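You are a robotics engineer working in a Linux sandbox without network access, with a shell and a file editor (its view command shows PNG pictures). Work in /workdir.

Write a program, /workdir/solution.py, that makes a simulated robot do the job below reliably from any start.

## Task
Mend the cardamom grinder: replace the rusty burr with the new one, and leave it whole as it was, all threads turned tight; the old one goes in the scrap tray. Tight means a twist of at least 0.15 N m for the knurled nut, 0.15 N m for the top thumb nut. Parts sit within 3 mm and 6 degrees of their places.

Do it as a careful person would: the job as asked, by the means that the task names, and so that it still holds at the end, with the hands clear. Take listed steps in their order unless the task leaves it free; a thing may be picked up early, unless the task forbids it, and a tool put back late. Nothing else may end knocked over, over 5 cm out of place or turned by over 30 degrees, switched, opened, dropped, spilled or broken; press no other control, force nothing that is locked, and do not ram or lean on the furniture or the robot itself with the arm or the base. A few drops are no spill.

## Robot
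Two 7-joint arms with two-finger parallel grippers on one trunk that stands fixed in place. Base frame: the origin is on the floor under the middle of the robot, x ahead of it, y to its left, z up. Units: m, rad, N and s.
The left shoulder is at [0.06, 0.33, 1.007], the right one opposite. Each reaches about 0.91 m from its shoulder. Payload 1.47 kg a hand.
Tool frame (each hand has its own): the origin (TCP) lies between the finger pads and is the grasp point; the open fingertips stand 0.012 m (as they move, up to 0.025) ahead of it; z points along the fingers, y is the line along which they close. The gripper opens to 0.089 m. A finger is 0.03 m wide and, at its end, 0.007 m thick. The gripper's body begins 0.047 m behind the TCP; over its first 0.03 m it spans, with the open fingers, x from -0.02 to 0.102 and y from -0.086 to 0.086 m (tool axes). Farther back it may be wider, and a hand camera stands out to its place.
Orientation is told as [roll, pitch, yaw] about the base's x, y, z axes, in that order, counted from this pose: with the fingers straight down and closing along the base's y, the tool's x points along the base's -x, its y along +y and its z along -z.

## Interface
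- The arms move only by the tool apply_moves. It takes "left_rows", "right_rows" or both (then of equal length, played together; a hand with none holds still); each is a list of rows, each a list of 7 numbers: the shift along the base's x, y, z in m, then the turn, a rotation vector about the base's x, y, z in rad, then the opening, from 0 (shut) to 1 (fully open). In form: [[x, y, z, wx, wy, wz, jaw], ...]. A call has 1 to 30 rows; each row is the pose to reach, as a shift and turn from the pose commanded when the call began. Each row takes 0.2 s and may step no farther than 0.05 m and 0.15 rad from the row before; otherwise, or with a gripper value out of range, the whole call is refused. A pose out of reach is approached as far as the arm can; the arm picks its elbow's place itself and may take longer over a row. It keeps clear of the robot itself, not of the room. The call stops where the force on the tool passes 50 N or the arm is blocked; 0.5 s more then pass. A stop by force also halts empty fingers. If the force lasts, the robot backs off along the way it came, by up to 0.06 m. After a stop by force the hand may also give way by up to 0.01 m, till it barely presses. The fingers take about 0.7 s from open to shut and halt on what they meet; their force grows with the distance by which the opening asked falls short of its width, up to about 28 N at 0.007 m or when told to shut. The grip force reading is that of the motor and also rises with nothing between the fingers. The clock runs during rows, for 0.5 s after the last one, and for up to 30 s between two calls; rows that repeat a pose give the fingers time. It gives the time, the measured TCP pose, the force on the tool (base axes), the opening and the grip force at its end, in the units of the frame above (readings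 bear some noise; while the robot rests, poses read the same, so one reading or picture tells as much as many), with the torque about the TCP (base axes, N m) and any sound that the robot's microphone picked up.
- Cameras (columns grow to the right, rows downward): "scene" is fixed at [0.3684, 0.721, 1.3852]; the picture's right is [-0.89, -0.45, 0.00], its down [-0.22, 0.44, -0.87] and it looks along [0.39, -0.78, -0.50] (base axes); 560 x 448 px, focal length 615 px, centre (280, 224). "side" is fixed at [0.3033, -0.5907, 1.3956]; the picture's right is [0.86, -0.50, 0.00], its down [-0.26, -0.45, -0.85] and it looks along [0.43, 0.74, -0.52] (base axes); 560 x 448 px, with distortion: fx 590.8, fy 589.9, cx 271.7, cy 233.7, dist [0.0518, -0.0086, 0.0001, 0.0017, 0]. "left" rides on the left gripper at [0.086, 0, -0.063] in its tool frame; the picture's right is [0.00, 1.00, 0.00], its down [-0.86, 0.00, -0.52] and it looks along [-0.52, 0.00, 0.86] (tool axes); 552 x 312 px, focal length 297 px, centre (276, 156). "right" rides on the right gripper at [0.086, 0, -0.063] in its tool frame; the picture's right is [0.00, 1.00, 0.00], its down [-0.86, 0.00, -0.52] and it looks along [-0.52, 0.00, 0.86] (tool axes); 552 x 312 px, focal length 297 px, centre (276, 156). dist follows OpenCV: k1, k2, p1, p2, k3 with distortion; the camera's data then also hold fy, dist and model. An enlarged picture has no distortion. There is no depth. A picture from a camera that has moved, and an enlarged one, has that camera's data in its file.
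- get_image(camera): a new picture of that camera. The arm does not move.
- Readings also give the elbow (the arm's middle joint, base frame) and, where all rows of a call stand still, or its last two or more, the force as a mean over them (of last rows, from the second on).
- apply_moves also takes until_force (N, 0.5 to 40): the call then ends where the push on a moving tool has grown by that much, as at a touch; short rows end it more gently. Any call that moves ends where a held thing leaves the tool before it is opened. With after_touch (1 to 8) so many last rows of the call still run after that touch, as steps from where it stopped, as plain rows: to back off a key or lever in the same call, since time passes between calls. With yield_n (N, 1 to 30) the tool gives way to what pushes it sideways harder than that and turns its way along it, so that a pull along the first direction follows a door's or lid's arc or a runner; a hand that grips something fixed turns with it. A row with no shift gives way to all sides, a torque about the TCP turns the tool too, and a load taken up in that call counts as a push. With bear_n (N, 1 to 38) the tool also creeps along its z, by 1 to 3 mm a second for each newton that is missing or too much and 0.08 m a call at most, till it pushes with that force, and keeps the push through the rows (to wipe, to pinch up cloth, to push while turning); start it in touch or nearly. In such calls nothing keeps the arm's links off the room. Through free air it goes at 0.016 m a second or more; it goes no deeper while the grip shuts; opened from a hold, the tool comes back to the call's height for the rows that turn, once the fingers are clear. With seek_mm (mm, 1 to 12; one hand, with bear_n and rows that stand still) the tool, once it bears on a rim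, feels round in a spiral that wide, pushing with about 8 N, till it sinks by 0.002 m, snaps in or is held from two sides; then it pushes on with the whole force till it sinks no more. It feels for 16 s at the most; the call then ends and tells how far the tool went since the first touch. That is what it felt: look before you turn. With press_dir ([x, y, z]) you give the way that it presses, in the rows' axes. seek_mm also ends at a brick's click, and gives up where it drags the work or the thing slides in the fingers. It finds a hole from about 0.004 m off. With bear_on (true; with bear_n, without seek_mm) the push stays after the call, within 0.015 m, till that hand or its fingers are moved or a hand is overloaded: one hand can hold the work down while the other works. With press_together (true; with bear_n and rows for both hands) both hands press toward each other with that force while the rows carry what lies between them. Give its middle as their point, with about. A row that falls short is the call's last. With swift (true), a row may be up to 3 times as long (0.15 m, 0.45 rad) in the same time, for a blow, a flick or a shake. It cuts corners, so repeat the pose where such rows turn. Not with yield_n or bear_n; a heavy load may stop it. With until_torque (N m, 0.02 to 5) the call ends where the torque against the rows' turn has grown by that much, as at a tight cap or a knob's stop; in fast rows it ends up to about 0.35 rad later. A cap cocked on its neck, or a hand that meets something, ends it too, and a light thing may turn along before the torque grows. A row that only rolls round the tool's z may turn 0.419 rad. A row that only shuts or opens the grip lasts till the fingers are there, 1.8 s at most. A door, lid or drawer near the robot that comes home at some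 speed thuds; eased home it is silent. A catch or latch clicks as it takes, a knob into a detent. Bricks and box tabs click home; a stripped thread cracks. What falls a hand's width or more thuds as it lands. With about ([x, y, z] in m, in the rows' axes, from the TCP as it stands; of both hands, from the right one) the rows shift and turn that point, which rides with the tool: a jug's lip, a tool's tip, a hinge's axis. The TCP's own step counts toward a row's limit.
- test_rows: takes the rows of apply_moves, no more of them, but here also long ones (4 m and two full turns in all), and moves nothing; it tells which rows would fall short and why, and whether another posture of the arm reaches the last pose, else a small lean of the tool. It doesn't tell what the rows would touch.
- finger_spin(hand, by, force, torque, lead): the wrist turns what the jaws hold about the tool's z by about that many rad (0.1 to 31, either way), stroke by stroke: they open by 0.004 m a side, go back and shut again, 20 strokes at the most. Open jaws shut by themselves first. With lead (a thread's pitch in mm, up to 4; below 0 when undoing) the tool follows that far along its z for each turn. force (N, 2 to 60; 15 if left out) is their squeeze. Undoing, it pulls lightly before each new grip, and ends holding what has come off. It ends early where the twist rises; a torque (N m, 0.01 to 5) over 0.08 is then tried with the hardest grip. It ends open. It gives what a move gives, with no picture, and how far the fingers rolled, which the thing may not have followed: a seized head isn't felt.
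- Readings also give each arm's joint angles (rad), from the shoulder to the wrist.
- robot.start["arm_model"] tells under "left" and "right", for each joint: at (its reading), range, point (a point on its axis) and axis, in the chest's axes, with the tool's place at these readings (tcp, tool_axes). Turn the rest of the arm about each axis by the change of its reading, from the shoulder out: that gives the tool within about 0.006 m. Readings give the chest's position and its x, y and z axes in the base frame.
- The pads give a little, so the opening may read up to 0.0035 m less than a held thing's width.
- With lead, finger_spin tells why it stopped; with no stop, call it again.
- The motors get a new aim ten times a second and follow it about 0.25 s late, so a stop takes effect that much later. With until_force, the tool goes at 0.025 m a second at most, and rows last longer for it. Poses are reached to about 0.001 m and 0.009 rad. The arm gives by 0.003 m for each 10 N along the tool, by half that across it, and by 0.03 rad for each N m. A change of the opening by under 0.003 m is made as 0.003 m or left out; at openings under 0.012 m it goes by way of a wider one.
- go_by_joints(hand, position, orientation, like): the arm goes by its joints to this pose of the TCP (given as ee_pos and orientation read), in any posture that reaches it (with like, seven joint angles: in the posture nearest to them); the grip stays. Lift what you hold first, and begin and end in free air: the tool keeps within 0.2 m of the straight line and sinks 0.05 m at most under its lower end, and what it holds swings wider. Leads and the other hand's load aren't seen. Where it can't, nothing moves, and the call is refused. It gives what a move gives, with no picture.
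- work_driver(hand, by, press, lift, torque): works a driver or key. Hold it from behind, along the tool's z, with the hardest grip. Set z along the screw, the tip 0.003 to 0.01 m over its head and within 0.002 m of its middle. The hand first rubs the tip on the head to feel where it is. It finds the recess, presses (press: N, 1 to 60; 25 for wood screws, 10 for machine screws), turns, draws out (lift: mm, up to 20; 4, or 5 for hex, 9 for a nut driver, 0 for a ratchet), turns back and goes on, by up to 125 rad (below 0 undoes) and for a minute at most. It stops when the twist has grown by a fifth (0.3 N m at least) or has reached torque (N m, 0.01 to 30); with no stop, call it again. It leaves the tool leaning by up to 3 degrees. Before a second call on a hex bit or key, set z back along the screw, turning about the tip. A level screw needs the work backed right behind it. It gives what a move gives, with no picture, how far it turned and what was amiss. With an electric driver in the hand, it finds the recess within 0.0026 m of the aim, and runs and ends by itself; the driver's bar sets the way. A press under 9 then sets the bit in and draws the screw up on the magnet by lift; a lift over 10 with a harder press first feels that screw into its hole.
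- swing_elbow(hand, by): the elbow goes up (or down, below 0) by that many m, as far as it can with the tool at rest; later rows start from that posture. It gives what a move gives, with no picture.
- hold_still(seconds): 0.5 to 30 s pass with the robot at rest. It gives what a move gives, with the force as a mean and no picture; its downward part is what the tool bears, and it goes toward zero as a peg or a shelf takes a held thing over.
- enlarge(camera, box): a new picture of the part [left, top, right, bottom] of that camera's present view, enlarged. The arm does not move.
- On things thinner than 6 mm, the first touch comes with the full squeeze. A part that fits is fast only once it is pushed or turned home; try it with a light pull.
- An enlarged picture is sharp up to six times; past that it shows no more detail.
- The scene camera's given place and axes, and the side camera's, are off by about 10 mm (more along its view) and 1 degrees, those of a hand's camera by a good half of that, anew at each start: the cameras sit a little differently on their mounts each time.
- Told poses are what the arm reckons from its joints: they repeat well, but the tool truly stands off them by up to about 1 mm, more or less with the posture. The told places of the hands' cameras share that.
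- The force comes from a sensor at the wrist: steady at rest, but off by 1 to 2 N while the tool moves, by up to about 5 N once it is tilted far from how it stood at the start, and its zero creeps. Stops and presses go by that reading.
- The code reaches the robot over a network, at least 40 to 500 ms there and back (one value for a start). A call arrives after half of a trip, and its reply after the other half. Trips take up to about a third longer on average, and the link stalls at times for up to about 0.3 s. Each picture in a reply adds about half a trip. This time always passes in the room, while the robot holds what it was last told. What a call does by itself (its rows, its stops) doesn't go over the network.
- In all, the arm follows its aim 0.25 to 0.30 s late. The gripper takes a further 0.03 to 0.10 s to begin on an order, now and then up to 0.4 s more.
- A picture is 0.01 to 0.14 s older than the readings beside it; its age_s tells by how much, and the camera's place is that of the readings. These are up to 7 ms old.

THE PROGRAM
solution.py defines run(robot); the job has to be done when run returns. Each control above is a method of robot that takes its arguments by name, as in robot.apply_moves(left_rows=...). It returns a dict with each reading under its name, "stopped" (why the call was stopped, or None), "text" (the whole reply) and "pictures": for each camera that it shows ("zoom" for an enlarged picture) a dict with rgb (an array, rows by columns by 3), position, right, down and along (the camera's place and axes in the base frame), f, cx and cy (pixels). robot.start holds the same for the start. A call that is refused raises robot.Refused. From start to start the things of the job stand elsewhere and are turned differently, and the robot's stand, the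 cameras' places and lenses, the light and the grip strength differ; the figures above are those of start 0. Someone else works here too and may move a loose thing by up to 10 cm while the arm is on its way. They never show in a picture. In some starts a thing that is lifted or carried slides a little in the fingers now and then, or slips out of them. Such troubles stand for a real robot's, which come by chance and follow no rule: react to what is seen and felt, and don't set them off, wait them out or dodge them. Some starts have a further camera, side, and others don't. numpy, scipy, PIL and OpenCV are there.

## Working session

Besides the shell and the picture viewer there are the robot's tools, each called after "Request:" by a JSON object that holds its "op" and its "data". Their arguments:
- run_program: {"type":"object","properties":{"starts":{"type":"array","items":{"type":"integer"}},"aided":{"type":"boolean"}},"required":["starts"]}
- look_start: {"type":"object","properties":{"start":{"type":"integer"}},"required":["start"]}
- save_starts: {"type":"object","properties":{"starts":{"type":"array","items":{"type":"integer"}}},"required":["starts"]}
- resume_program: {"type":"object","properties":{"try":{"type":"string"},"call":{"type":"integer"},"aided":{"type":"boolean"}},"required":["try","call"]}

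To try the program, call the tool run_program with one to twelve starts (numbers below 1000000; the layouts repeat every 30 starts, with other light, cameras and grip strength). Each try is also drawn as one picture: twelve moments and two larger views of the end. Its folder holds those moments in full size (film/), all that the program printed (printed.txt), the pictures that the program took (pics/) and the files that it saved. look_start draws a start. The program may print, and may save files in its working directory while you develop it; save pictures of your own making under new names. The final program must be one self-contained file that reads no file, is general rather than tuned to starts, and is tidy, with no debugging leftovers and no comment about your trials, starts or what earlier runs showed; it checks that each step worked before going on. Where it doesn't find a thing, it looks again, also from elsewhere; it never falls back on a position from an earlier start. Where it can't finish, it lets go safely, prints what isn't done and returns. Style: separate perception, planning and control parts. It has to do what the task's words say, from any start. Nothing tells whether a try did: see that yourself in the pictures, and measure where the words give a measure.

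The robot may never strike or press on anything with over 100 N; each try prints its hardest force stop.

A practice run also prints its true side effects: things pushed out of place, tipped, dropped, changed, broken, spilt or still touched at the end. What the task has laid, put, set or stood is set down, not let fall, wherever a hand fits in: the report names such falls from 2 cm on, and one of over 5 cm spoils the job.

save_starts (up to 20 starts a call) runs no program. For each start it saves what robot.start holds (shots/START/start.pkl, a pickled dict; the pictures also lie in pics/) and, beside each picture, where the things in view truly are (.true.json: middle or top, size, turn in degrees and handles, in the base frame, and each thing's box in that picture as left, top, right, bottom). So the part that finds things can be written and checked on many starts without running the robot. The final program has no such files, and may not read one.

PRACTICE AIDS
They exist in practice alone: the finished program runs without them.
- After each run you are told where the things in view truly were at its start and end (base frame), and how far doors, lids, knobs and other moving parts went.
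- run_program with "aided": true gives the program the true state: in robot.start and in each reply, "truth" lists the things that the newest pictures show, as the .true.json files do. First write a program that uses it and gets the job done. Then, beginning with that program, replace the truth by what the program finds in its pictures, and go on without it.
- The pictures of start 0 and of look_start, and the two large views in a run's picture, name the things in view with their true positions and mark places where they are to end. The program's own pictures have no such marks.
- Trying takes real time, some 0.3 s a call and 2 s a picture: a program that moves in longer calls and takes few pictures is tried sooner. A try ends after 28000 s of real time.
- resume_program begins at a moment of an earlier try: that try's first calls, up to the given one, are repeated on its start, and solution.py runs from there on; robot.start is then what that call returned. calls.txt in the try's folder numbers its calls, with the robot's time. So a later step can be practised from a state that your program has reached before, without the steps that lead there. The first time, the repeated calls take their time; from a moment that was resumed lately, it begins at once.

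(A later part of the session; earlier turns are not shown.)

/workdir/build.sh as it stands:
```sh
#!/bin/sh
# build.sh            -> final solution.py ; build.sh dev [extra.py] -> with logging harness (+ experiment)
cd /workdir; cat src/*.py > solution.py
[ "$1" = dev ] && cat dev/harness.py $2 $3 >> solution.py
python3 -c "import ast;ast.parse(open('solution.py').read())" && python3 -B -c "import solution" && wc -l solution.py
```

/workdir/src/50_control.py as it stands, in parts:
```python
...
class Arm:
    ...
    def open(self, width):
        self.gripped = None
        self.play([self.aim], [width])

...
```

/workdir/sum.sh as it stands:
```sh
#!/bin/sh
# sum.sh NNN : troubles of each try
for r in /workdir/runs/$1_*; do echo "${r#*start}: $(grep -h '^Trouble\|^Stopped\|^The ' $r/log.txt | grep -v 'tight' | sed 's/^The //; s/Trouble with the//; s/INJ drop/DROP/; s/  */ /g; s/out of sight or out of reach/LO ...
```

Request:
{"op": "run_program", "data": {"starts": [228,229,230,231,232,233,234,235,236,237,238,239]}}

```text
start 228: the program ran to its end; ended at 722 s after 355 calls; force stops 0; side effects: none; picture: runs/035_start228/film.png
truly, at the start (base frame, m): cardamom grinder body middle [0.708, 0.252, 0.82], turned -133.0 degrees; new burr middle [0.778, 0.08, 0.752], turned -34.0 degrees; grinding ring middle [0.708, 0.252, 0.816], turned -133.0 degrees; grinder hopper middle [0.708, 0.252, 0.842], turned -133.0 degrees; grinder crank middle [0.679, 0.243, 0.896], turned -163.0 degrees; knurled nut middle [0.708, 0.252, 0.876], turned -133.0 degrees; top thumb nut middle [0.708, 0.252, 0.903], turned -133.0 degrees; rusty burr middle [0.708, 0.252, 0.82], turned -133.0 degrees; scrap top [0.693, -0.001, 0.741], turned -4.0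 degrees
truly, at the end (base frame, m): cardamom grinder body middle [0.709, 0.252, 0.82], turned -133.0 degrees; new burr middle [0.709, 0.252, 0.82], turned -28.0 degrees; grinding ring middle [0.709, 0.251, 0.816], turned -129.0 degrees; grinder hopper middle [0.709, 0.251, 0.842], turned -133.0 degrees; grinder crank middle [0.68, 0.242, 0.896], turned -162.0 degrees; knurled nut middle [0.709, 0.252, 0.876], turned -2.0 degrees; top thumb nut middle [0.709, 0.252, 0.903], turned 22.0 degrees; rusty burr middle [0.694, -0.001, 0.756], turned -155.0 degrees; scrap top [0.694, -0.001, 0.741], turned -4.0 degrees; clean tag middle [0.61, -0.358, 0.767], turned 0.0 degrees; dry tag middle [0.61, -0.318, 0.767], turned 0.0 degrees; tag block middle [0.61, -0.338, 0.735], turned -90.0 degrees
The knurled nut is tight: 0.59 N m.
The thumb nut is tight: 0.24 N m.
The grinder is mended.

start 229: the program ran to its end; ended at 711 s after 353 calls; force stops 0; side effects: none; picture: runs/035_start229/film.png
truly, at the start (base frame, m): cardamom grinder body middle [0.657, 0.162, 0.82], turned -92.0 degrees; new burr middle [0.686, 0.286, 0.752], turned -72.0 degrees; grinding ring middle [0.657, 0.162, 0.816], turned -92.0 degrees; grinder hopper middle [0.657, 0.162, 0.842], turned -92.0 degrees; grinder crank middle [0.641, 0.137, 0.896], turned -122.0 degrees; knurled nut middle [0.657, 0.162, 0.876], turned -92.0 degrees; top thumb nut middle [0.657, 0.162, 0.903], turned -92.0 degrees; rusty burr middle [0.657, 0.162, 0.82], turned -92.0 degrees; scrap top [0.695, 0.021, 0.741], turned -90.0 degrees
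truly, at the end (base frame, m): cardamom grinder body middle [0.656, 0.162, 0.82], turned -92.0 degrees; new burr middle [0.657, 0.162, 0.82], turned -68.0 degrees; grinding ring middle [0.657, 0.163, 0.816], turned -91.0 degrees; grinder hopper middle [0.657, 0.162, 0.842], turned -92.0 degrees; grinder crank middle [0.641, 0.137, 0.896], turned -123.0 degrees; knurled nut middle [0.656, 0.162, 0.876], turned 80.0 degrees; top thumb nut middle [0.656, 0.162, 0.903], turned 56.0 degrees; rusty burr middle [0.695, 0.022, 0.756], turned -87.0 degrees; scrap top [0.695, 0.021, 0.741], turned -90.0 degrees; clean tag middle [0.56, -0.308, 0.767], turned 0.0 degrees; dry tag middle [0.56, -0.268, 0.767], turned 0.0 degrees; tag block middle [0.56, -0.288, 0.735], turned -90.0 degrees
The knurled nut is tight: 0.58 N m.
The thumb nut is tight: 0.26 N m.
The grinder is mended.

start 230: the program ran to its end; ended at 665 s after 354 calls; force stops 0; side effects: none; picture: runs/035_start230/film.png
truly, at the start (base frame, m): cardamom grinder body middle [0.648, 0.074, 0.82], turned -48.0 degrees; new burr middle [0.589, -0.167, 0.752], turned -90.0 degrees; grinding ring middle [0.648, 0.074, 0.816], turned -48.0 degrees; grinder hopper middle [0.648, 0.074, 0.842], turned -48.0 degrees; grinder crank middle [0.654, 0.044, 0.896], turned -78.0 degrees; knurled nut middle [0.648, 0.074, 0.876], turned -48.0 degrees; top thumb nut middle [0.648, 0.074, 0.903], turned -48.0 degrees; rusty burr middle [0.648, 0.074, 0.82], turned -48.0 degrees; scrap top [0.704, -0.085, 0.741], turned 87.0 degrees; small tea glass middle [0.56, 0.355, 0.764], turned -90.0 degrees; small tea glass middle [0.56, 0.44, 0.764], turned -90.0 degrees; small tea glass middle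 [0.65, 0.355, 0.764], turned -90.0 degrees
truly, at the end (base frame, m): cardamom grinder body middle [0.65, 0.075, 0.82], turned -48.0 degrees; new burr middle [0.65, 0.075, 0.82], turned -90.0 degrees; grinding ring middle [0.65, 0.075, 0.816], turned -45.0 degrees; grinder hopper middle [0.65, 0.075, 0.842], turned -48.0 degrees; grinder crank middle [0.657, 0.045, 0.896], turned -77.0 degrees; knurled nut middle [0.65, 0.075, 0.876], turned 88.0 degrees; top thumb nut middle [0.65, 0.075, 0.903], turned 108.0 degrees; rusty burr middle [0.706, -0.083, 0.756], turned -58.0 degrees; scrap top [0.705, -0.085, 0.741], turned 87.0 degrees; dry tag middle [0.56, -0.468, 0.767], turned 0.0 degrees; clean tag middle [0.56, -0.508, 0.767], turned 0.0 degrees
The knurled nut is tight: 0.61 N m.
The thumb nut is tight: 0.24 N m.
The grinder is mended.

start 231: the program ran to its end; ended at 816 s after 372 calls; force stops 0; side effects: none; picture: runs/035_start231/film.png
truly, at the start (base frame, m): cardamom grinder body middle [0.645, 0.072, 0.82], turned -105.0 degrees; new burr middle [0.639, -0.057, 0.752], turned -115.0 degrees; grinding ring middle [0.645, 0.072, 0.816], turned -105.0 degrees; grinder hopper middle [0.645, 0.072, 0.842], turned -105.0 degrees; grinder crank middle [0.623, 0.05, 0.896], turned -135.0 degrees; knurled nut middle [0.645, 0.072, 0.876], turned -105.0 degrees; top thumb nut middle [0.645, 0.072, 0.903], turned -105.0 degrees; rusty burr middle [0.645, 0.072, 0.82], turned -105.0 degrees; scrap top [0.743, -0.129, 0.741], turned -92.0 degrees
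truly, at the end (base frame, m): cardamom grinder body middle [0.645, 0.071, 0.82], turned -106.0 degrees; new burr middle [0.645, 0.072, 0.82], turned -138.0 degrees; grinding ring middle [0.645, 0.071, 0.816], turned -103.0 degrees; grinder hopper middle [0.645, 0.071, 0.842], turned -106.0 degrees; grinder crank middle [0.623, 0.05, 0.896], turned -136.0 degrees; knurled nut middle [0.645, 0.071, 0.876], turned 21.0 degrees; top thumb nut middle [0.645, 0.071, 0.903], turned 47.0 degrees; rusty burr middle [0.743, -0.126, 0.756], turned -117.0 degrees; scrap top [0.743, -0.129, 0.741], turned -92.0 degrees; clean tag middle [0.61, -0.458, 0.767], turned 0.0 degrees; dry tag middle [0.61, -0.418, 0.767], turned 0.0 degrees
Trouble with the knurled nut: it bore a twist of only 0.03 N m.
The knurled nut is tight: 0.58 N m.
The thumb nut is tight: 0.27 N m.
The grinder is mended.

start 232: the program ran to its end; ended at 786 s after 379 calls; force stops 0; side effects: none; picture: runs/035_start232/film.png
truly, at the start (base frame, m): cardamom grinder body middle [0.669, 0.089, 0.82], turned -105.0 degrees; new burr middle [0.685, -0.075, 0.752], turned -169.0 degrees; grinding ring middle [0.669, 0.089, 0.816], turned -105.0 degrees; grinder hopper middle [0.669, 0.089, 0.842], turned -105.0 degrees; grinder crank middle [0.647, 0.067, 0.896], turned -135.0 degrees; knurled nut middle [0.669, 0.089, 0.876], turned -105.0 degrees; top thumb nut middle [0.669, 0.089, 0.903], turned -105.0 degrees; rusty burr middle [0.669, 0.089, 0.82], turned -105.0 degrees; scrap top [0.77, -0.119, 0.741], turned -92.0 degrees; small tea glass middle [0.61, 0.405, 0.764], turned -90.0 degrees; small tea glass middle [0.61, 0.49, 0.764], turned -90.0 degrees; small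 tea glass middle [0.7, 0.405, 0.764], turned -90.0 degrees; carrier stem middle [0.795, 0.4, 0.82], turned -90.0 degrees; small tea glass middle [0.7, 0.49, 0.764], turned -90.0 degrees; stem block middle [0.795, 0.4, 0.745], turned -90.0 degrees
truly, at the end (base frame, m): cardamom grinder body middle [0.67, 0.088, 0.82], turned -106.0 degrees; new burr middle [0.67, 0.088, 0.82], turned -166.0 degrees; grinding ring middle [0.67, 0.088, 0.816], turned -108.0 degrees; grinder hopper middle [0.67, 0.088, 0.842], turned 74.0 degrees; grinder crank middle [0.649, 0.066, 0.896], turned -134.0 degrees; knurled nut middle [0.67, 0.088, 0.876], turned 29.0 degrees; top thumb nut middle [0.67, 0.088, 0.903], turned 41.0 degrees; rusty burr middle [0.77, -0.12, 0.756], turned -120.0 degrees; scrap top [0.77, -0.119, 0.741], turned -92.0 degrees; clean tag middle [0.61, -0.458, 0.767], turned 0.0 degrees; dry tag middle [0.61, -0.418, 0.767], turned 0.0 degrees; tag block middle [0.61, -0.438, 0.735], turned -90.0 degrees
Trouble with the hopper: it left the fingers.
The knurled nut is tight: 0.56 N m.
Trouble with the crank: it left the fingers.
The thumb nut is tight: 0.24 N m.
The grinder is mended.

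start 233: the program ran to its end; ended at 725 s after 343 calls; force stops 0; side effects: none; picture: runs/035_start233/film.png
truly, at the start (base frame, m): cardamom grinder body middle [0.62, 0.125, 0.82], turned -76.0 degrees; new burr middle [0.605, -0.011, 0.752], turned -50.0 degrees; grinding ring middle [0.62, 0.125, 0.816], turned -76.0 degrees; grinder hopper middle [0.62, 0.125, 0.842], turned -76.0 degrees; grinder crank middle [0.612, 0.096, 0.896], turned -106.0 degrees; knurled nut middle [0.62, 0.125, 0.876], turned -76.0 degrees; top thumb nut middle [0.62, 0.125, 0.903], turned -76.0 degrees; rusty burr middle [0.62, 0.125, 0.82], turned -76.0 degrees; scrap top [0.711, -0.03, 0.741], turned -109.0 degrees
truly, at the end (base frame, m): cardamom grinder body middle [0.622, 0.125, 0.82], turned -77.0 degrees; new burr middle [0.622, 0.124, 0.82], turned -90.0 degrees; grinding ring middle [0.622, 0.124, 0.816], turned -76.0 degrees; grinder hopper middle [0.622, 0.124, 0.842], turned -77.0 degrees; grinder crank middle [0.614, 0.095, 0.896], turned -106.0 degrees; knurled nut middle [0.622, 0.125, 0.876], turned 107.0 degrees; top thumb nut middle [0.622, 0.125, 0.903], turned 78.0 degrees; rusty burr middle [0.711, -0.03, 0.756], turned -93.0 degrees; scrap top [0.711, -0.03, 0.741], turned -109.0 degrees; clean tag middle [0.56, -0.408, 0.767], turned 0.0 degrees; dry tag middle [0.56, -0.368, 0.767], turned 0.0 degrees; tag block middle [0.56, -0.388, 0.735], turned -90.0 degrees
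The knurled nut is tight: 0.64 N m.
The thumb nut is tight: 0.25 N m.
The grinder is mended.

start 234: the program ran to its end; ended at 766 s after 338 calls; force stops 0; side effects: none; picture: runs/035_start234/film.png
truly, at the start (base frame, m): cardamom grinder body middle [0.626, 0.118, 0.82], turned -67.0 degrees; new burr middle [0.612, -0.024, 0.752], turned 31.0 degrees; grinding ring middle [0.626, 0.118, 0.816], turned -67.0 degrees; grinder hopper middle [0.626, 0.118, 0.842], turned -67.0 degrees; grinder crank middle [0.623, 0.088, 0.896], turned -97.0 degrees; knurled nut middle [0.626, 0.118, 0.876], turned -67.0 degrees; top thumb nut middle [0.626, 0.118, 0.903], turned -67.0 degrees; rusty burr middle [0.626, 0.118, 0.82], turned -67.0 degrees; scrap top [0.711, -0.072, 0.741], turned -87.0 degrees; small tea glass middle [0.56, 0.455, 0.764], turned -90.0 degrees; dry tag middle [0.56, -0.368, 0.767], turned 0.0 degrees
truly, at the end (base frame, m): cardamom grinder body middle [0.627, 0.117, 0.82], turned -67.0 degrees; new burr middle [0.628, 0.117, 0.82], turned 62.0 degrees; grinding ring middle [0.627, 0.116, 0.816], turned -66.0 degrees; grinder hopper middle [0.628, 0.117, 0.842], turned -67.0 degrees; grinder crank middle [0.622, 0.087, 0.896], turned -100.0 degrees; knurled nut middle [0.627, 0.117, 0.876], turned 50.0 degrees; top thumb nut middle [0.627, 0.117, 0.903], turned 62.0 degrees; rusty burr middle [0.71, -0.072, 0.756], turned -87.0 degrees; scrap top [0.712, -0.072, 0.741], turned -87.0 degrees; clean tag middle [0.56, -0.408, 0.767], turned 0.0 degrees; dry tag middle [0.56, -0.368, 0.767], turned 0.0 degrees; tag block middle [0.56, -0.388, 0.735], turned -90.0 degrees
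The knurled nut is tight: 0.57 N m.
The thumb nut is tight: 0.25 N m.
The grinder is mended.

start 235: the program ran to its end; ended at 729 s after 383 calls; force stops 0; side effects: none; picture: runs/035_start235/film.png
truly, at the start (base frame, m): cardamom grinder body middle [0.634, 0.064, 0.82], turned -70.0 degrees; new burr middle [0.561, -0.129, 0.752], turned -140.0 degrees; grinding ring middle [0.634, 0.064, 0.816], turned -70.0 degrees; grinder hopper middle [0.634, 0.064, 0.842], turned -70.0 degrees; grinder crank middle [0.628, 0.034, 0.896], turned -100.0 degrees; knurled nut middle [0.634, 0.064, 0.876], turned -70.0 degrees; top thumb nut middle [0.634, 0.064, 0.903], turned -70.0 degrees; rusty burr middle [0.634, 0.064, 0.82], turned -70.0 degrees; scrap top [0.652, -0.127, 0.741], turned -90.0 degrees; small tea glass middle [0.56, 0.405, 0.764], turned -90.0 degrees; small tea glass middle [0.65, 0.405, 0.764], turned -90.0 degrees; small tea glass middle [0.56, 0.49, 0.764], turned -90.0 degrees; blue work board middle [0.654, 0.05, 0.731], turned -92.0 degrees
truly, at the end (base frame, m): cardamom grinder body middle [0.634, 0.063, 0.82], turned -71.0 degrees; new burr middle [0.635, 0.063, 0.82], turned -138.0 degrees; grinding ring middle [0.635, 0.063, 0.816], turned -70.0 degrees; grinder hopper middle [0.635, 0.063, 0.842], turned -71.0 degrees; grinder crank middle [0.63, 0.033, 0.896], turned -100.0 degrees; knurled nut middle [0.634, 0.063, 0.876], turned 109.0 degrees; top thumb nut middle [0.634, 0.063, 0.903], turned 41.0 degrees; rusty burr middle [0.652, -0.127, 0.756], turned -81.0 degrees; scrap top [0.652, -0.127, 0.741], turned -90.0 degrees; dry tag middle [0.56, -0.418, 0.767], turned 0.0 degrees; clean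 tag middle [0.56, -0.458, 0.767], turned 0.0 degrees; tag block middle [0.56, -0.438, 0.735], turned -90.0 degrees
The knurled nut is tight: 0.63 N m.
Trouble with the thumb nut: it does not go onto the shaft.
The thumb nut is tight: 0.26 N m.
The grinder is mended.

start 236: the program ran to its end; ended at 797 s after 380 calls; force stops 1, the hardest at 50 N; side effects: none; picture: runs/035_start236/film.png
truly, at the start (base frame, m): cardamom grinder body middle [0.614, 0.129, 0.82], turned -108.0 degrees; new burr middle [0.563, 0.011, 0.752], turned 84.0 degrees; grinding ring middle [0.614, 0.129, 0.816], turned -108.0 degrees; grinder hopper middle [0.614, 0.129, 0.842], turned -108.0 degrees; grinder crank middle [0.592, 0.109, 0.896], turned -138.0 degrees; knurled nut middle [0.614, 0.129, 0.876], turned -108.0 degrees; top thumb nut middle [0.614, 0.129, 0.903], turned -108.0 degrees; rusty burr middle [0.614, 0.129, 0.82], turned -108.0 degrees; scrap top [0.66, -0.032, 0.741], turned -90.0 degrees; small tea glass middle [0.56, 0.455, 0.764], turned -90.0 degrees; small tea glass middle [0.56, 0.54, 0.764], turned -90.0 degrees; small tea glass middle [0.65, 0.455, 0.764], turned -90.0 degrees; scrap tray middle [0.66, -0.032, 0.748], turned -90.0 degrees; dry tag middle [0.56, -0.368, 0.767], turned 0.0 degrees
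truly, at the end (base frame, m): cardamom grinder body middle [0.614, 0.129, 0.82], turned -109.0 degrees; new burr middle [0.615, 0.13, 0.82], turned 48.0 degrees; grinding ring middle [0.614, 0.129, 0.816], turned -98.0 degrees; grinder hopper middle [0.614, 0.13, 0.842], turned -110.0 degrees; grinder crank middle [0.592, 0.109, 0.896], turned -138.0 degrees; knurled nut middle [0.614, 0.129, 0.876], turned 26.0 degrees; top thumb nut middle [0.614, 0.129, 0.903], turned 26.0 degrees; rusty burr middle [0.662, -0.03, 0.756], turned -122.0 degrees; scrap top [0.66, -0.032, 0.741], turned -90.0 degrees; clean tag middle [0.56, -0.408, 0.767], turned 0.0 degrees; dry tag middle [0.56, -0.368, 0.767], turned 0.0 degrees; tag block middle [0.56, -0.388, 0.735], turned -90.0 degrees
The knurled nut is tight: 0.54 N m.
The thumb nut is tight: 0.24 N m.
The grinder is mended.

start 237: the program ran to its end; ended at 726 s after 397 calls; force stops 0; side effects: none; picture: runs/035_start237/film.png
truly, at the start (base frame, m): cardamom grinder body middle [0.617, 0.099, 0.82], turned -90.0 degrees; new burr middle [0.755, 0.089, 0.752], turned 164.0 degrees; grinding ring middle [0.617, 0.099, 0.816], turned -90.0 degrees; grinder hopper middle [0.617, 0.099, 0.842], turned -90.0 degrees; grinder crank middle [0.602, 0.072, 0.896], turned -120.0 degrees; knurled nut middle [0.617, 0.099, 0.876], turned -90.0 degrees; top thumb nut middle [0.617, 0.099, 0.903], turned -90.0 degrees; rusty burr middle [0.617, 0.099, 0.82], turned -90.0 degrees; scrap top [0.693, -0.083, 0.741], turned -93.0 degrees; small tea glass middle [0.56, 0.455, 0.764], turned -90.0 degrees
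truly, at the end (base frame, m): cardamom grinder body middle [0.617, 0.098, 0.82], turned -91.0 degrees; new burr middle [0.617, 0.099, 0.82], turned -137.0 degrees; grinding ring middle [0.618, 0.099, 0.816], turned -96.0 degrees; grinder hopper middle [0.617, 0.098, 0.842], turned -91.0 degrees; grinder crank middle [0.603, 0.072, 0.896], turned -119.0 degrees; knurled nut middle [0.617, 0.098, 0.876], turned 59.0 degrees; top thumb nut middle [0.617, 0.098, 0.903], turned 57.0 degrees; rusty burr middle [0.693, -0.081, 0.756], turned -104.0 degrees; scrap top [0.693, -0.083, 0.741], turned -93.0 degrees; clean tag middle [0.56, -0.408, 0.767], turned 0.0 degrees; dry tag middle [0.56, -0.368, 0.767], turned 0.0 degrees; tag block middle [0.56, -0.388, 0.735], turned -90.0 degrees
Trouble with the new burr: it left the fingers.
The knurled nut is tight: 0.55 N m.
The thumb nut is tight: 0.27 N m.
The grinder is mended.

start 238: the program ran to its end; ended at 695 s after 370 calls; force stops 0; side effects: none; picture: runs/035_start238/film.png
truly, at the start (base frame, m): cardamom grinder body middle [0.619, 0.122, 0.82], turned -105.0 degrees; new burr middle [0.718, 0.0, 0.752], turned -16.0 degrees; grinding ring middle [0.619, 0.122, 0.816], turned -105.0 degrees; grinder hopper middle [0.619, 0.122, 0.842], turned -105.0 degrees; grinder crank middle [0.598, 0.1, 0.896], turned -135.0 degrees; knurled nut middle [0.619, 0.122, 0.876], turned -105.0 degrees; top thumb nut middle [0.619, 0.122, 0.903], turned -105.0 degrees; rusty burr middle [0.619, 0.122, 0.82], turned -105.0 degrees; scrap top [0.705, -0.085, 0.741], turned -90.0 degrees
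truly, at the end (base frame, m): cardamom grinder body middle [0.617, 0.122, 0.82], turned -105.0 degrees; new burr middle [0.617, 0.121, 0.82], turned 2.0 degrees; grinding ring middle [0.617, 0.122, 0.816], turned -96.0 degrees; grinder hopper middle [0.617, 0.122, 0.842], turned -105.0 degrees; grinder crank middle [0.597, 0.099, 0.896], turned -133.0 degrees; knurled nut middle [0.617, 0.122, 0.876], turned 30.0 degrees; top thumb nut middle [0.617, 0.122, 0.903], turned 46.0 degrees; rusty burr middle [0.705, -0.085, 0.756], turned -121.0 degrees; scrap top [0.705, -0.085, 0.741], turned -90.0 degrees; clean tag middle [0.56, -0.408, 0.767], turned 0.0 degrees; dry tag middle [0.56, -0.368, 0.767], turned 0.0 degrees; tag block middle [0.56, -0.388, 0.735], turned -90.0 degrees
Trouble with the grinding ring: it left the fingers.
The knurled nut is tight: 0.57 N m.
The thumb nut is tight: 0.22 N m.
The grinder is mended.

start 239: the program ran to its end; ended at 775 s after 405 calls; force stops 0; side effects: none; picture: runs/035_start239/film.png
truly, at the start (base frame, m): cardamom grinder body middle [0.681, 0.168, 0.82], turned -117.0 degrees; new burr middle [0.632, -0.006, 0.752], turned -91.0 degrees; grinding ring middle [0.681, 0.168, 0.816], turned -117.0 degrees; grinder hopper middle [0.681, 0.168, 0.842], turned -117.0 degrees; grinder crank middle [0.656, 0.151, 0.896], turned -147.0 degrees; knurled nut middle [0.681, 0.168, 0.876], turned -117.0 degrees; top thumb nut middle [0.681, 0.168, 0.903], turned -117.0 degrees; rusty burr middle [0.681, 0.168, 0.82], turned -117.0 degrees; scrap top [0.713, -0.047, 0.741], turned -171.0 degrees
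truly, at the end (base frame, m): cardamom grinder body middle [0.681, 0.168, 0.82], turned -117.0 degrees; new burr middle [0.681, 0.167, 0.82], turned -82.0 degrees; grinding ring middle [0.681, 0.168, 0.816], turned -119.0 degrees; grinder hopper middle [0.682, 0.168, 0.842], turned 64.0 degrees; grinder crank middle [0.657, 0.149, 0.896], turned -144.0 degrees; knurled nut middle [0.681, 0.168, 0.876], turned 33.0 degrees; top thumb nut middle [0.681, 0.168, 0.903], turned 31.0 degrees; rusty burr middle [0.714, -0.046, 0.756], turned -150.0 degrees; scrap top [0.713, -0.047, 0.741], turned -171.0 degrees; clean tag middle [0.61, -0.408, 0.767], turned 0.0 degrees; dry tag middle [0.61, -0.368, 0.767], turned 0.0 degrees
Trouble with the hopper: it left the fingers.
The knurled nut is tight: 0.51 N m.
The thumb nut is tight: 0.25 N m.
The grinder is mended.
```

```bash
cd /workdir/runs && ls 035_start236 035_start236/pics | head -30; head -12 035_start236/calls.txt | cut -c1-300; grep -n -i 'stop' 035_start236/calls.txt | cut -c1-260 | head -60
```

```text
035_start236:
calls.txt
film
film.png
pics
printed.txt
solution.py

035_start236/pics:
000_left.json
000_left.png
000_right.json
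000_right.png
000_scene.json
000_scene.png
000_side.json
000_side.png
004_zoom.json
004_zoom.png
005_zoom.json
005_zoom.png
006_zoom.json
006_zoom.png
007_zoom.json
007_zoom.png
009_zoom.json
009_zoom.png
012_zoom.json
012_zoom.png
014_zoom.json
1 3.1 s apply_moves
2 6.5 s go_by_joints
3 6.8 s enlarge
4 7.1 s enlarge
5 7.5 s enlarge
6 7.8 s enlarge
7 11.4 s apply_moves
8 11.7 s enlarge
9 14.2 s apply_moves
10 14.5 s enlarge
11 16.6 s apply_moves
12 16.9 s enlarge
```

View /workdir/runs/035_start236/film.png

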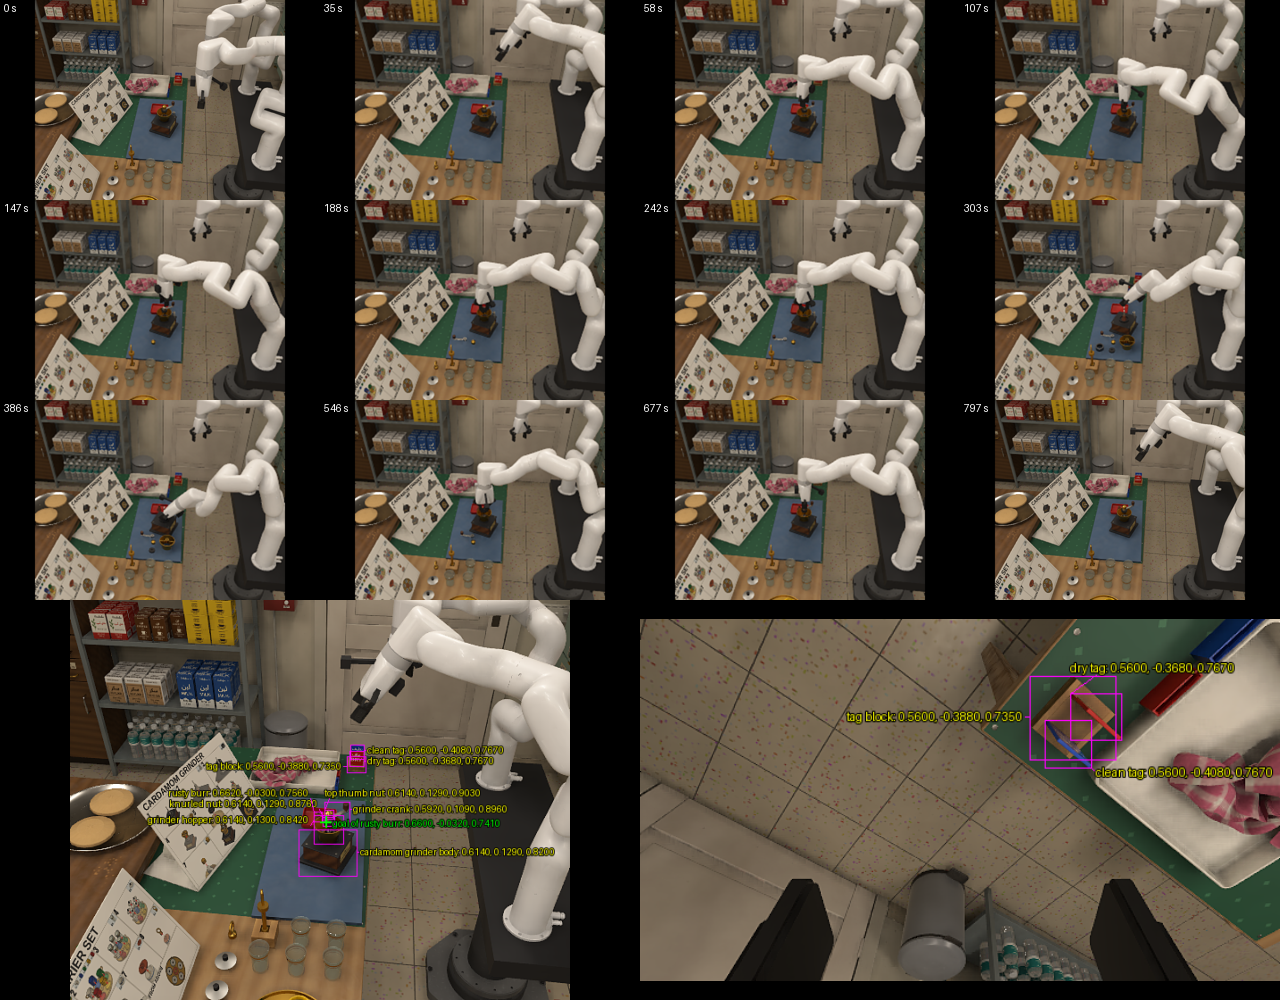

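```bash
cd /workdir && cp solution.py /workdir/dev/good_035.py && ./build.sh dev && cat dev/harness.py | head -80
```

```text
2308 solution.py


# ------------------------------------------------------------------ dev harness
import pickle, sys, time, traceback, inspect
_run = run
_N = {'cardamom grinder body': None, 'top thumb nut': THUMB_NUT, 'grinder crank': CRANK, 'knurled nut': KNURLED_NUT,
      'grinder hopper': HOPPER, 'grinding ring': RING, 'rusty burr': RUSTY_BURR, 'new burr': NEW_BURR}
_NAME = {v: k for k, v in _N.items()}
_C = {p: np.array([0.0305 * (p is CRANK), 0, {CRANK: .030, HOPPER: .058, KNURLED_NUT: .01}.get(p, p.height) / 2]) for p in _NAME if p}
class Spy:
    def __init__(s, robot):
        s.r, s.start, s.Refused = robot, robot.start, robot.Refused
        s.T = {t['name']: t for t in robot.start.get('truth', [])}; s.rec = []; s.job = None; s.last = {}; s.n = 0; s.t = 0; s.cpu = time.process_time()
    def where(s):
        return '>'.join(f.function for f in inspect.stack(0)[::-1] if f.function in WHERE)[-48:]
    def cmp(s, part, f):
        t = s.T.get(_NAME[part])
        if not t or not AIDED: return np.round(f.p, 4), round(np.degrees(f.yaw), 1), round(np.degrees(f.tilt), 1)
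        c = f.out(_C[part]) if part else f.p
        e = (c - t['centre']) * 1000
        if not part: e[2] = (c[2] - .737) * 1000
        return f"e={np.round(e, 1)} yaw={np.degrees(f.yaw):.1f}/{t['yaw']} tilt={np.degrees(f.tilt):.1f}/{t['tilt']}"
    def diffs(s):
        j = s.job; sc = j.scene
        now = {None: sc.body} if sc.body else {}
        now.update(sc.loose)
        if sc.body: now.update(sc.stack)
        for p, f in now.items():
            if s.last.get(p) is not f:
                s.last[p] = f; print('      ~', p.name if p else 'body', 'stack' if p in sc.stack else '', s.cmp(p, sc.place_of(p) if p else f), np.round(f.p * 1000, 1) if p in sc.stack else '')
        if j.load and s.last.get('load') is not j.load:
            s.last['load'] = j.load; print('      ~ load', j.load.part.name, np.round(j.load.in_hand.p * 1000, 1), s.cmp(j.load.part, j.arm.tool * j.load.in_hand))
    def __getattr__(s, name):
        fn = getattr(s.r, name)
        def call(**k):
            s.diffs(); cpu = time.process_time() - s.cpu; s.n += 1
            r = fn(**k); j = s.job; s.t = r.get('time', s.t)
            old = dict(s.T)
            for t in r.get('truth', []): s.T[t['name']] = t
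            if r.get('pictures'):
                pic = dict(list(r['pictures'].values())[0]); pic['rgb'] = cv2.imencode('.jpg', pic['rgb'], [cv2.IMWRITE_JPEG_QUALITY, 98, cv2.IMWRITE_JPEG_SAMPLING_FACTOR, cv2.IMWRITE_JPEG_SAMPLING_FACTOR_444])[1]
                fr = lambda f: f and (f.p, f.R)
                s.rec.append(dict(tag=s.where(), n=s.n, pic=pic, w=j.arm.opening, T=dict(s.T), mount=fr(j.camera.mount), load=j.load and (j.load.part.name, fr(j.load.in_hand)),
                    body=fr(j.scene.body), mat=fr(j.scene.mat), halves=j.scene.mat_halves, tray=fr(j.scene.tray), stack={p.name: fr(f) for p, f in j.scene.stack.items()}, loose={p.name: fr(f) for p, f in j.scene.loose.items()}))
                print(f'{s.n} pic{len(s.rec) - 1} {s.where()}' + (f' cpu={cpu:.1f}' if cpu > .5 else ''))
            elif 'left_ee_pos' in r:
                ex = [l[:60] for l in r['text'].split('\n') if l and not l.startswith(('left', 'right_', 'time', 'chest'))]
                ch = [f"{n[-5:]}{t['centre'] if 'centre' in t else t['top']}y{t['yaw']:.0f}t{t.get('tilt')}" for n, t in s.T.items() if n in old and t != old[n] and (n in _N or n == 'scrap tray')]
                print(f"{s.n} t={s.t} {s.where()} r{len(k.get('left_rows', []))} p={r['left_ee_pos']} q7={','.join('%.1f' % q for q in r['left_joint angles'][4:])} F={r['left_force']} Mz={r['left_moment'][2]} w={r['left_grip_width']}", *ch, *ex, f'cpu={cpu:.1f}' if cpu > .5 else '')
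            s.cpu = time.process_time(); return r
        return call
WHERE = {n for c in (Job, Arm) for n in vars(c)} - {'play', 'move', 'persist', 'work', 'look', 'take', '__init__', 'fly', 'look_down_shaft'}
def _logged(name):
    f = globals()[name]
    def g(*a, **k):
        r = f(*a, **k)
        if isinstance(r, Fit): print(f'      {name} sup={r.support:.2f} n={r.count}')
        elif name == 'calibrate': print('      mount', np.round(r[0].p * 1000, 1), np.round(np.degrees(Rotation.from_matrix(r[0].R).as_rotvec()), 2), 'miss', round(r[2], 2))
        elif name == 'plan_pick': print('      pick', r and (np.round(r.pose.p, 3), round(r.pose.heading, 2), r.pose.lean, float(r.handle.width), r.serves))
        else: print('     ', name, r if not isinstance(r, dict) else {p.name: (np.round(v.foot[:2], 3).tolist(), round(v.heading, 2)) for p, v in r.items()})
        return r
    globals()[name] = g
for _n in ('track', 'find_loose', 'find_grinder', 'calibrate', 'plan_parking', 'plan_scrapping', 'ground_flaws', 'plan_pick'): _logged(_n)
SNAPS = {}; RESUME = None
_PN = {p.name: p for p in _NAME if p}
def _fr(f): return f and (f.p.tolist(), f.R.tolist())
def _snap(j):
    sc, a = j.scene, j.arm
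    return dict(n=a.robot.n, body=_fr(sc.body), mat=_fr(sc.mat), tray=_fr(sc.tray), halves=sc.mat_halves.tolist(), stack={p.name: _fr(f) for p, f in sc.stack.items()},
        loose={p.name: _fr(f) for p, f in sc.loose.items()}, mount=_fr(j.camera.mount), gains=j.camera.gains.tolist(), aim=(a.aim.p.tolist(), float(a.aim.heading), float(a.aim.lean)), drift=a.drift.tolist(), jaw=float(a.jaw),
        yaws={p.name: y for p, y in j.yaws.items()}, scrapped=j.scrapped, fitted=[p.name for p in j.fitted], T=a.robot.T, f=j.camera.whole.f)
def _restore(j):
    S = RESUME; sc, a = j.scene, j.arm; F = lambda x: x and Frame(*x)
    sc.body, sc.mat, sc.tray, sc.mat_halves = F(S['body']), F(S['mat']), F(S['tray']), np.array(S['halves'])
    sc.stack = {_PN[n]: F(f) for n, f in S['stack'].items()}; sc.loose = {_PN[n]: F(f) for n, f in S['loose'].items()}
    j.camera.mount, j.camera.gains = F(S['mount']), np.array(S['gains']); a.aim = Pose(np.array(S['aim'][0]), *S['aim'][1:]); a.drift = np.array(S['drift']); a.jaw = S['jaw']
    j.yaws = {_PN[n]: y for n, y in S['yaws'].items()}; j.scrapped = S['scrapped']; j.fitted = {_PN[n] for n in S['fitted']}; a.robot.T.update(S['T']); a.robot.n += S['n']
    j.first_views = list(j.overviews())
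    for v in j.first_views:
        for p, f in sc.loose.items(): v.erase(f.out(p.middle), p.radius + .01)
```

Request:
{"op": "run_program", "data": {"starts": [231,235,236], "aided": true}}

```text
start 231: the program ran to its end; ended at 919 s after 405 calls; force stops 0; side effects: none; picture: runs/036_start231/film.png
truly, at the start (base frame, m): cardamom grinder body middle [0.645, 0.072, 0.82], turned -105.0 degrees; new burr middle [0.639, -0.057, 0.752], turned -115.0 degrees; grinding ring middle [0.645, 0.072, 0.816], turned -105.0 degrees; grinder hopper middle [0.645, 0.072, 0.842], turned -105.0 degrees; grinder crank middle [0.623, 0.05, 0.896], turned -135.0 degrees; knurled nut middle [0.645, 0.072, 0.876], turned -105.0 degrees; top thumb nut middle [0.645, 0.072, 0.903], turned -105.0 degrees; rusty burr middle [0.645, 0.072, 0.82], turned -105.0 degrees; scrap top [0.743, -0.129, 0.741], turned -92.0 degrees
truly, at the end (base frame, m): cardamom grinder body middle [0.644, 0.072, 0.82], turned -106.0 degrees; new burr middle [0.644, 0.072, 0.82], turned -138.0 degrees; grinding ring middle [0.644, 0.072, 0.816], turned -100.0 degrees; grinder hopper middle [0.644, 0.072, 0.842], turned -107.0 degrees; grinder crank middle [0.621, 0.052, 0.896], turned -140.0 degrees; knurled nut middle [0.644, 0.072, 0.876], turned 26.0 degrees; top thumb nut middle [0.644, 0.072, 0.903], turned 33.0 degrees; rusty burr middle [0.742, -0.127, 0.756], turned -117.0 degrees; scrap top [0.743, -0.129, 0.741], turned -92.0 degrees; clean tag middle [0.61, -0.458, 0.767], turned 0.0 degrees; dry tag middle [0.61, -0.418, 0.767], turned 0.0 degrees
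The thumb nut is tight: 0.31 N m.
The grinder is mended.
t =918.8

start 235: the program ran to its end; ended at 701 s after 365 calls; force stops 0; side effects: none; picture: runs/036_start235/film.png
truly, at the start (base frame, m): cardamom grinder body middle [0.634, 0.064, 0.82], turned -70.0 degrees; new burr middle [0.561, -0.129, 0.752], turned -140.0 degrees; grinding ring middle [0.634, 0.064, 0.816], turned -70.0 degrees; grinder hopper middle [0.634, 0.064, 0.842], turned -70.0 degrees; grinder crank middle [0.628, 0.034, 0.896], turned -100.0 degrees; knurled nut middle [0.634, 0.064, 0.876], turned -70.0 degrees; top thumb nut middle [0.634, 0.064, 0.903], turned -70.0 degrees; rusty burr middle [0.634, 0.064, 0.82], turned -70.0 degrees; scrap top [0.652, -0.127, 0.741], turned -90.0 degrees; small tea glass middle [0.56, 0.405, 0.764], turned -90.0 degrees; small tea glass middle [0.65, 0.405, 0.764], turned -90.0 degrees; small tea glass middle [0.56, 0.49, 0.764], turned -90.0 degrees; blue work board middle [0.654, 0.05, 0.731], turned -92.0 degrees
truly, at the end (base frame, m): cardamom grinder body middle [0.635, 0.063, 0.82], turned -70.0 degrees; new burr middle [0.636, 0.063, 0.82], turned -139.0 degrees; grinding ring middle [0.636, 0.063, 0.816], turned -70.0 degrees; grinder hopper middle [0.636, 0.063, 0.842], turned -71.0 degrees; grinder crank middle [0.631, 0.033, 0.896], turned -98.0 degrees; knurled nut middle [0.635, 0.063, 0.876], turned 114.0 degrees; top thumb nut middle [0.635, 0.063, 0.903], turned 104.0 degrees; rusty burr middle [0.651, -0.127, 0.756], turned -81.0 degrees; scrap top [0.652, -0.127, 0.741], turned -90.0 degrees; dry tag middle [0.56, -0.418, 0.767], turned 0.0 degrees; clean tag middle [0.56, -0.458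, 0.767], turned 0.0 degrees; tag block middle [0.56, -0.438, 0.735], turned -90.0 degrees
The thumb nut is tight: 0.25 N m.
The grinder is mended.
t =701.0

start 236: the program ran to its end; ended at 785 s after 384 calls; force stops 0; side effects: none; picture: runs/036_start236/film.png
truly, at the start (base frame, m): cardamom grinder body middle [0.614, 0.129, 0.82], turned -108.0 degrees; new burr middle [0.563, 0.011, 0.752], turned 84.0 degrees; grinding ring middle [0.614, 0.129, 0.816], turned -108.0 degrees; grinder hopper middle [0.614, 0.129, 0.842], turned -108.0 degrees; grinder crank middle [0.592, 0.109, 0.896], turned -138.0 degrees; knurled nut middle [0.614, 0.129, 0.876], turned -108.0 degrees; top thumb nut middle [0.614, 0.129, 0.903], turned -108.0 degrees; rusty burr middle [0.614, 0.129, 0.82], turned -108.0 degrees; scrap top [0.66, -0.032, 0.741], turned -90.0 degrees; small tea glass middle [0.56, 0.455, 0.764], turned -90.0 degrees; small tea glass middle [0.56, 0.54, 0.764], turned -90.0 degrees; small tea glass middle [0.65, 0.455, 0.764], turned -90.0 degrees; scrap tray middle [0.66, -0.032, 0.748], turned -90.0 degrees; dry tag middle [0.56, -0.368, 0.767], turned 0.0 degrees
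truly, at the end (base frame, m): cardamom grinder body middle [0.616, 0.129, 0.82], turned -109.0 degrees; new burr middle [0.616, 0.129, 0.82], turned 49.0 degrees; grinding ring middle [0.617, 0.129, 0.816], turned -109.0 degrees; grinder hopper middle [0.616, 0.13, 0.842], turned -110.0 degrees; grinder crank middle [0.594, 0.108, 0.896], turned -137.0 degrees; knurled nut middle [0.616, 0.129, 0.876], turned 31.0 degrees; top thumb nut middle [0.616, 0.129, 0.903], turned 28.0 degrees; rusty burr middle [0.661, -0.031, 0.756], turned -124.0 degrees; scrap top [0.66, -0.031, 0.741], turned -90.0 degrees; clean tag middle [0.56, -0.408, 0.767], turned 0.0 degrees; dry tag middle [0.56, -0.368, 0.767], turned 0.0 degrees; tag block middle [0.56, -0.388, 0.735], turned -90.0 degrees
The thumb nut is tight: 0.23 N m.
The grinder is mended.
t =784.7
```

```bash
cd /workdir && ./build.sh && ./sum.sh 036; python3 - <<'E'
import re
for s in (231,235,236):
    print('==',s)
    for l in open(f'/workdir/runs/036_start{s}/log.txt'):
        m=re.search(r'F=\[(.*?)\]',l)
        if m:
            f=[float(x) for x in m[1].split(',')]
            if sum(x*x for x in f)**.5>13: print(l[:200].rstrip())
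E
grep -h '^##' runs/036_start236/log.txt
```

```text
2209 solution.py
231:  thumb nut: it does not take to its thread. grinder is mended. 
235: grinder is mended. 
236:  knurled nut slip.  knurled nut slip. grinder is mended. 
== 231
== 235
== 236
## remove thumb nut call 39
## remove crank call 69
## remove knurled nut call 82
## remove hopper call 111
## remove grinding ring call 124
## scrap rusty burr call 137
## fit new burr call 150
## fit grinding ring call 165
## fit hopper call 186
## fit knurled nut call 202
## fit crank call 291
## fit thumb nut call 305
## check rusty burr call 376
```

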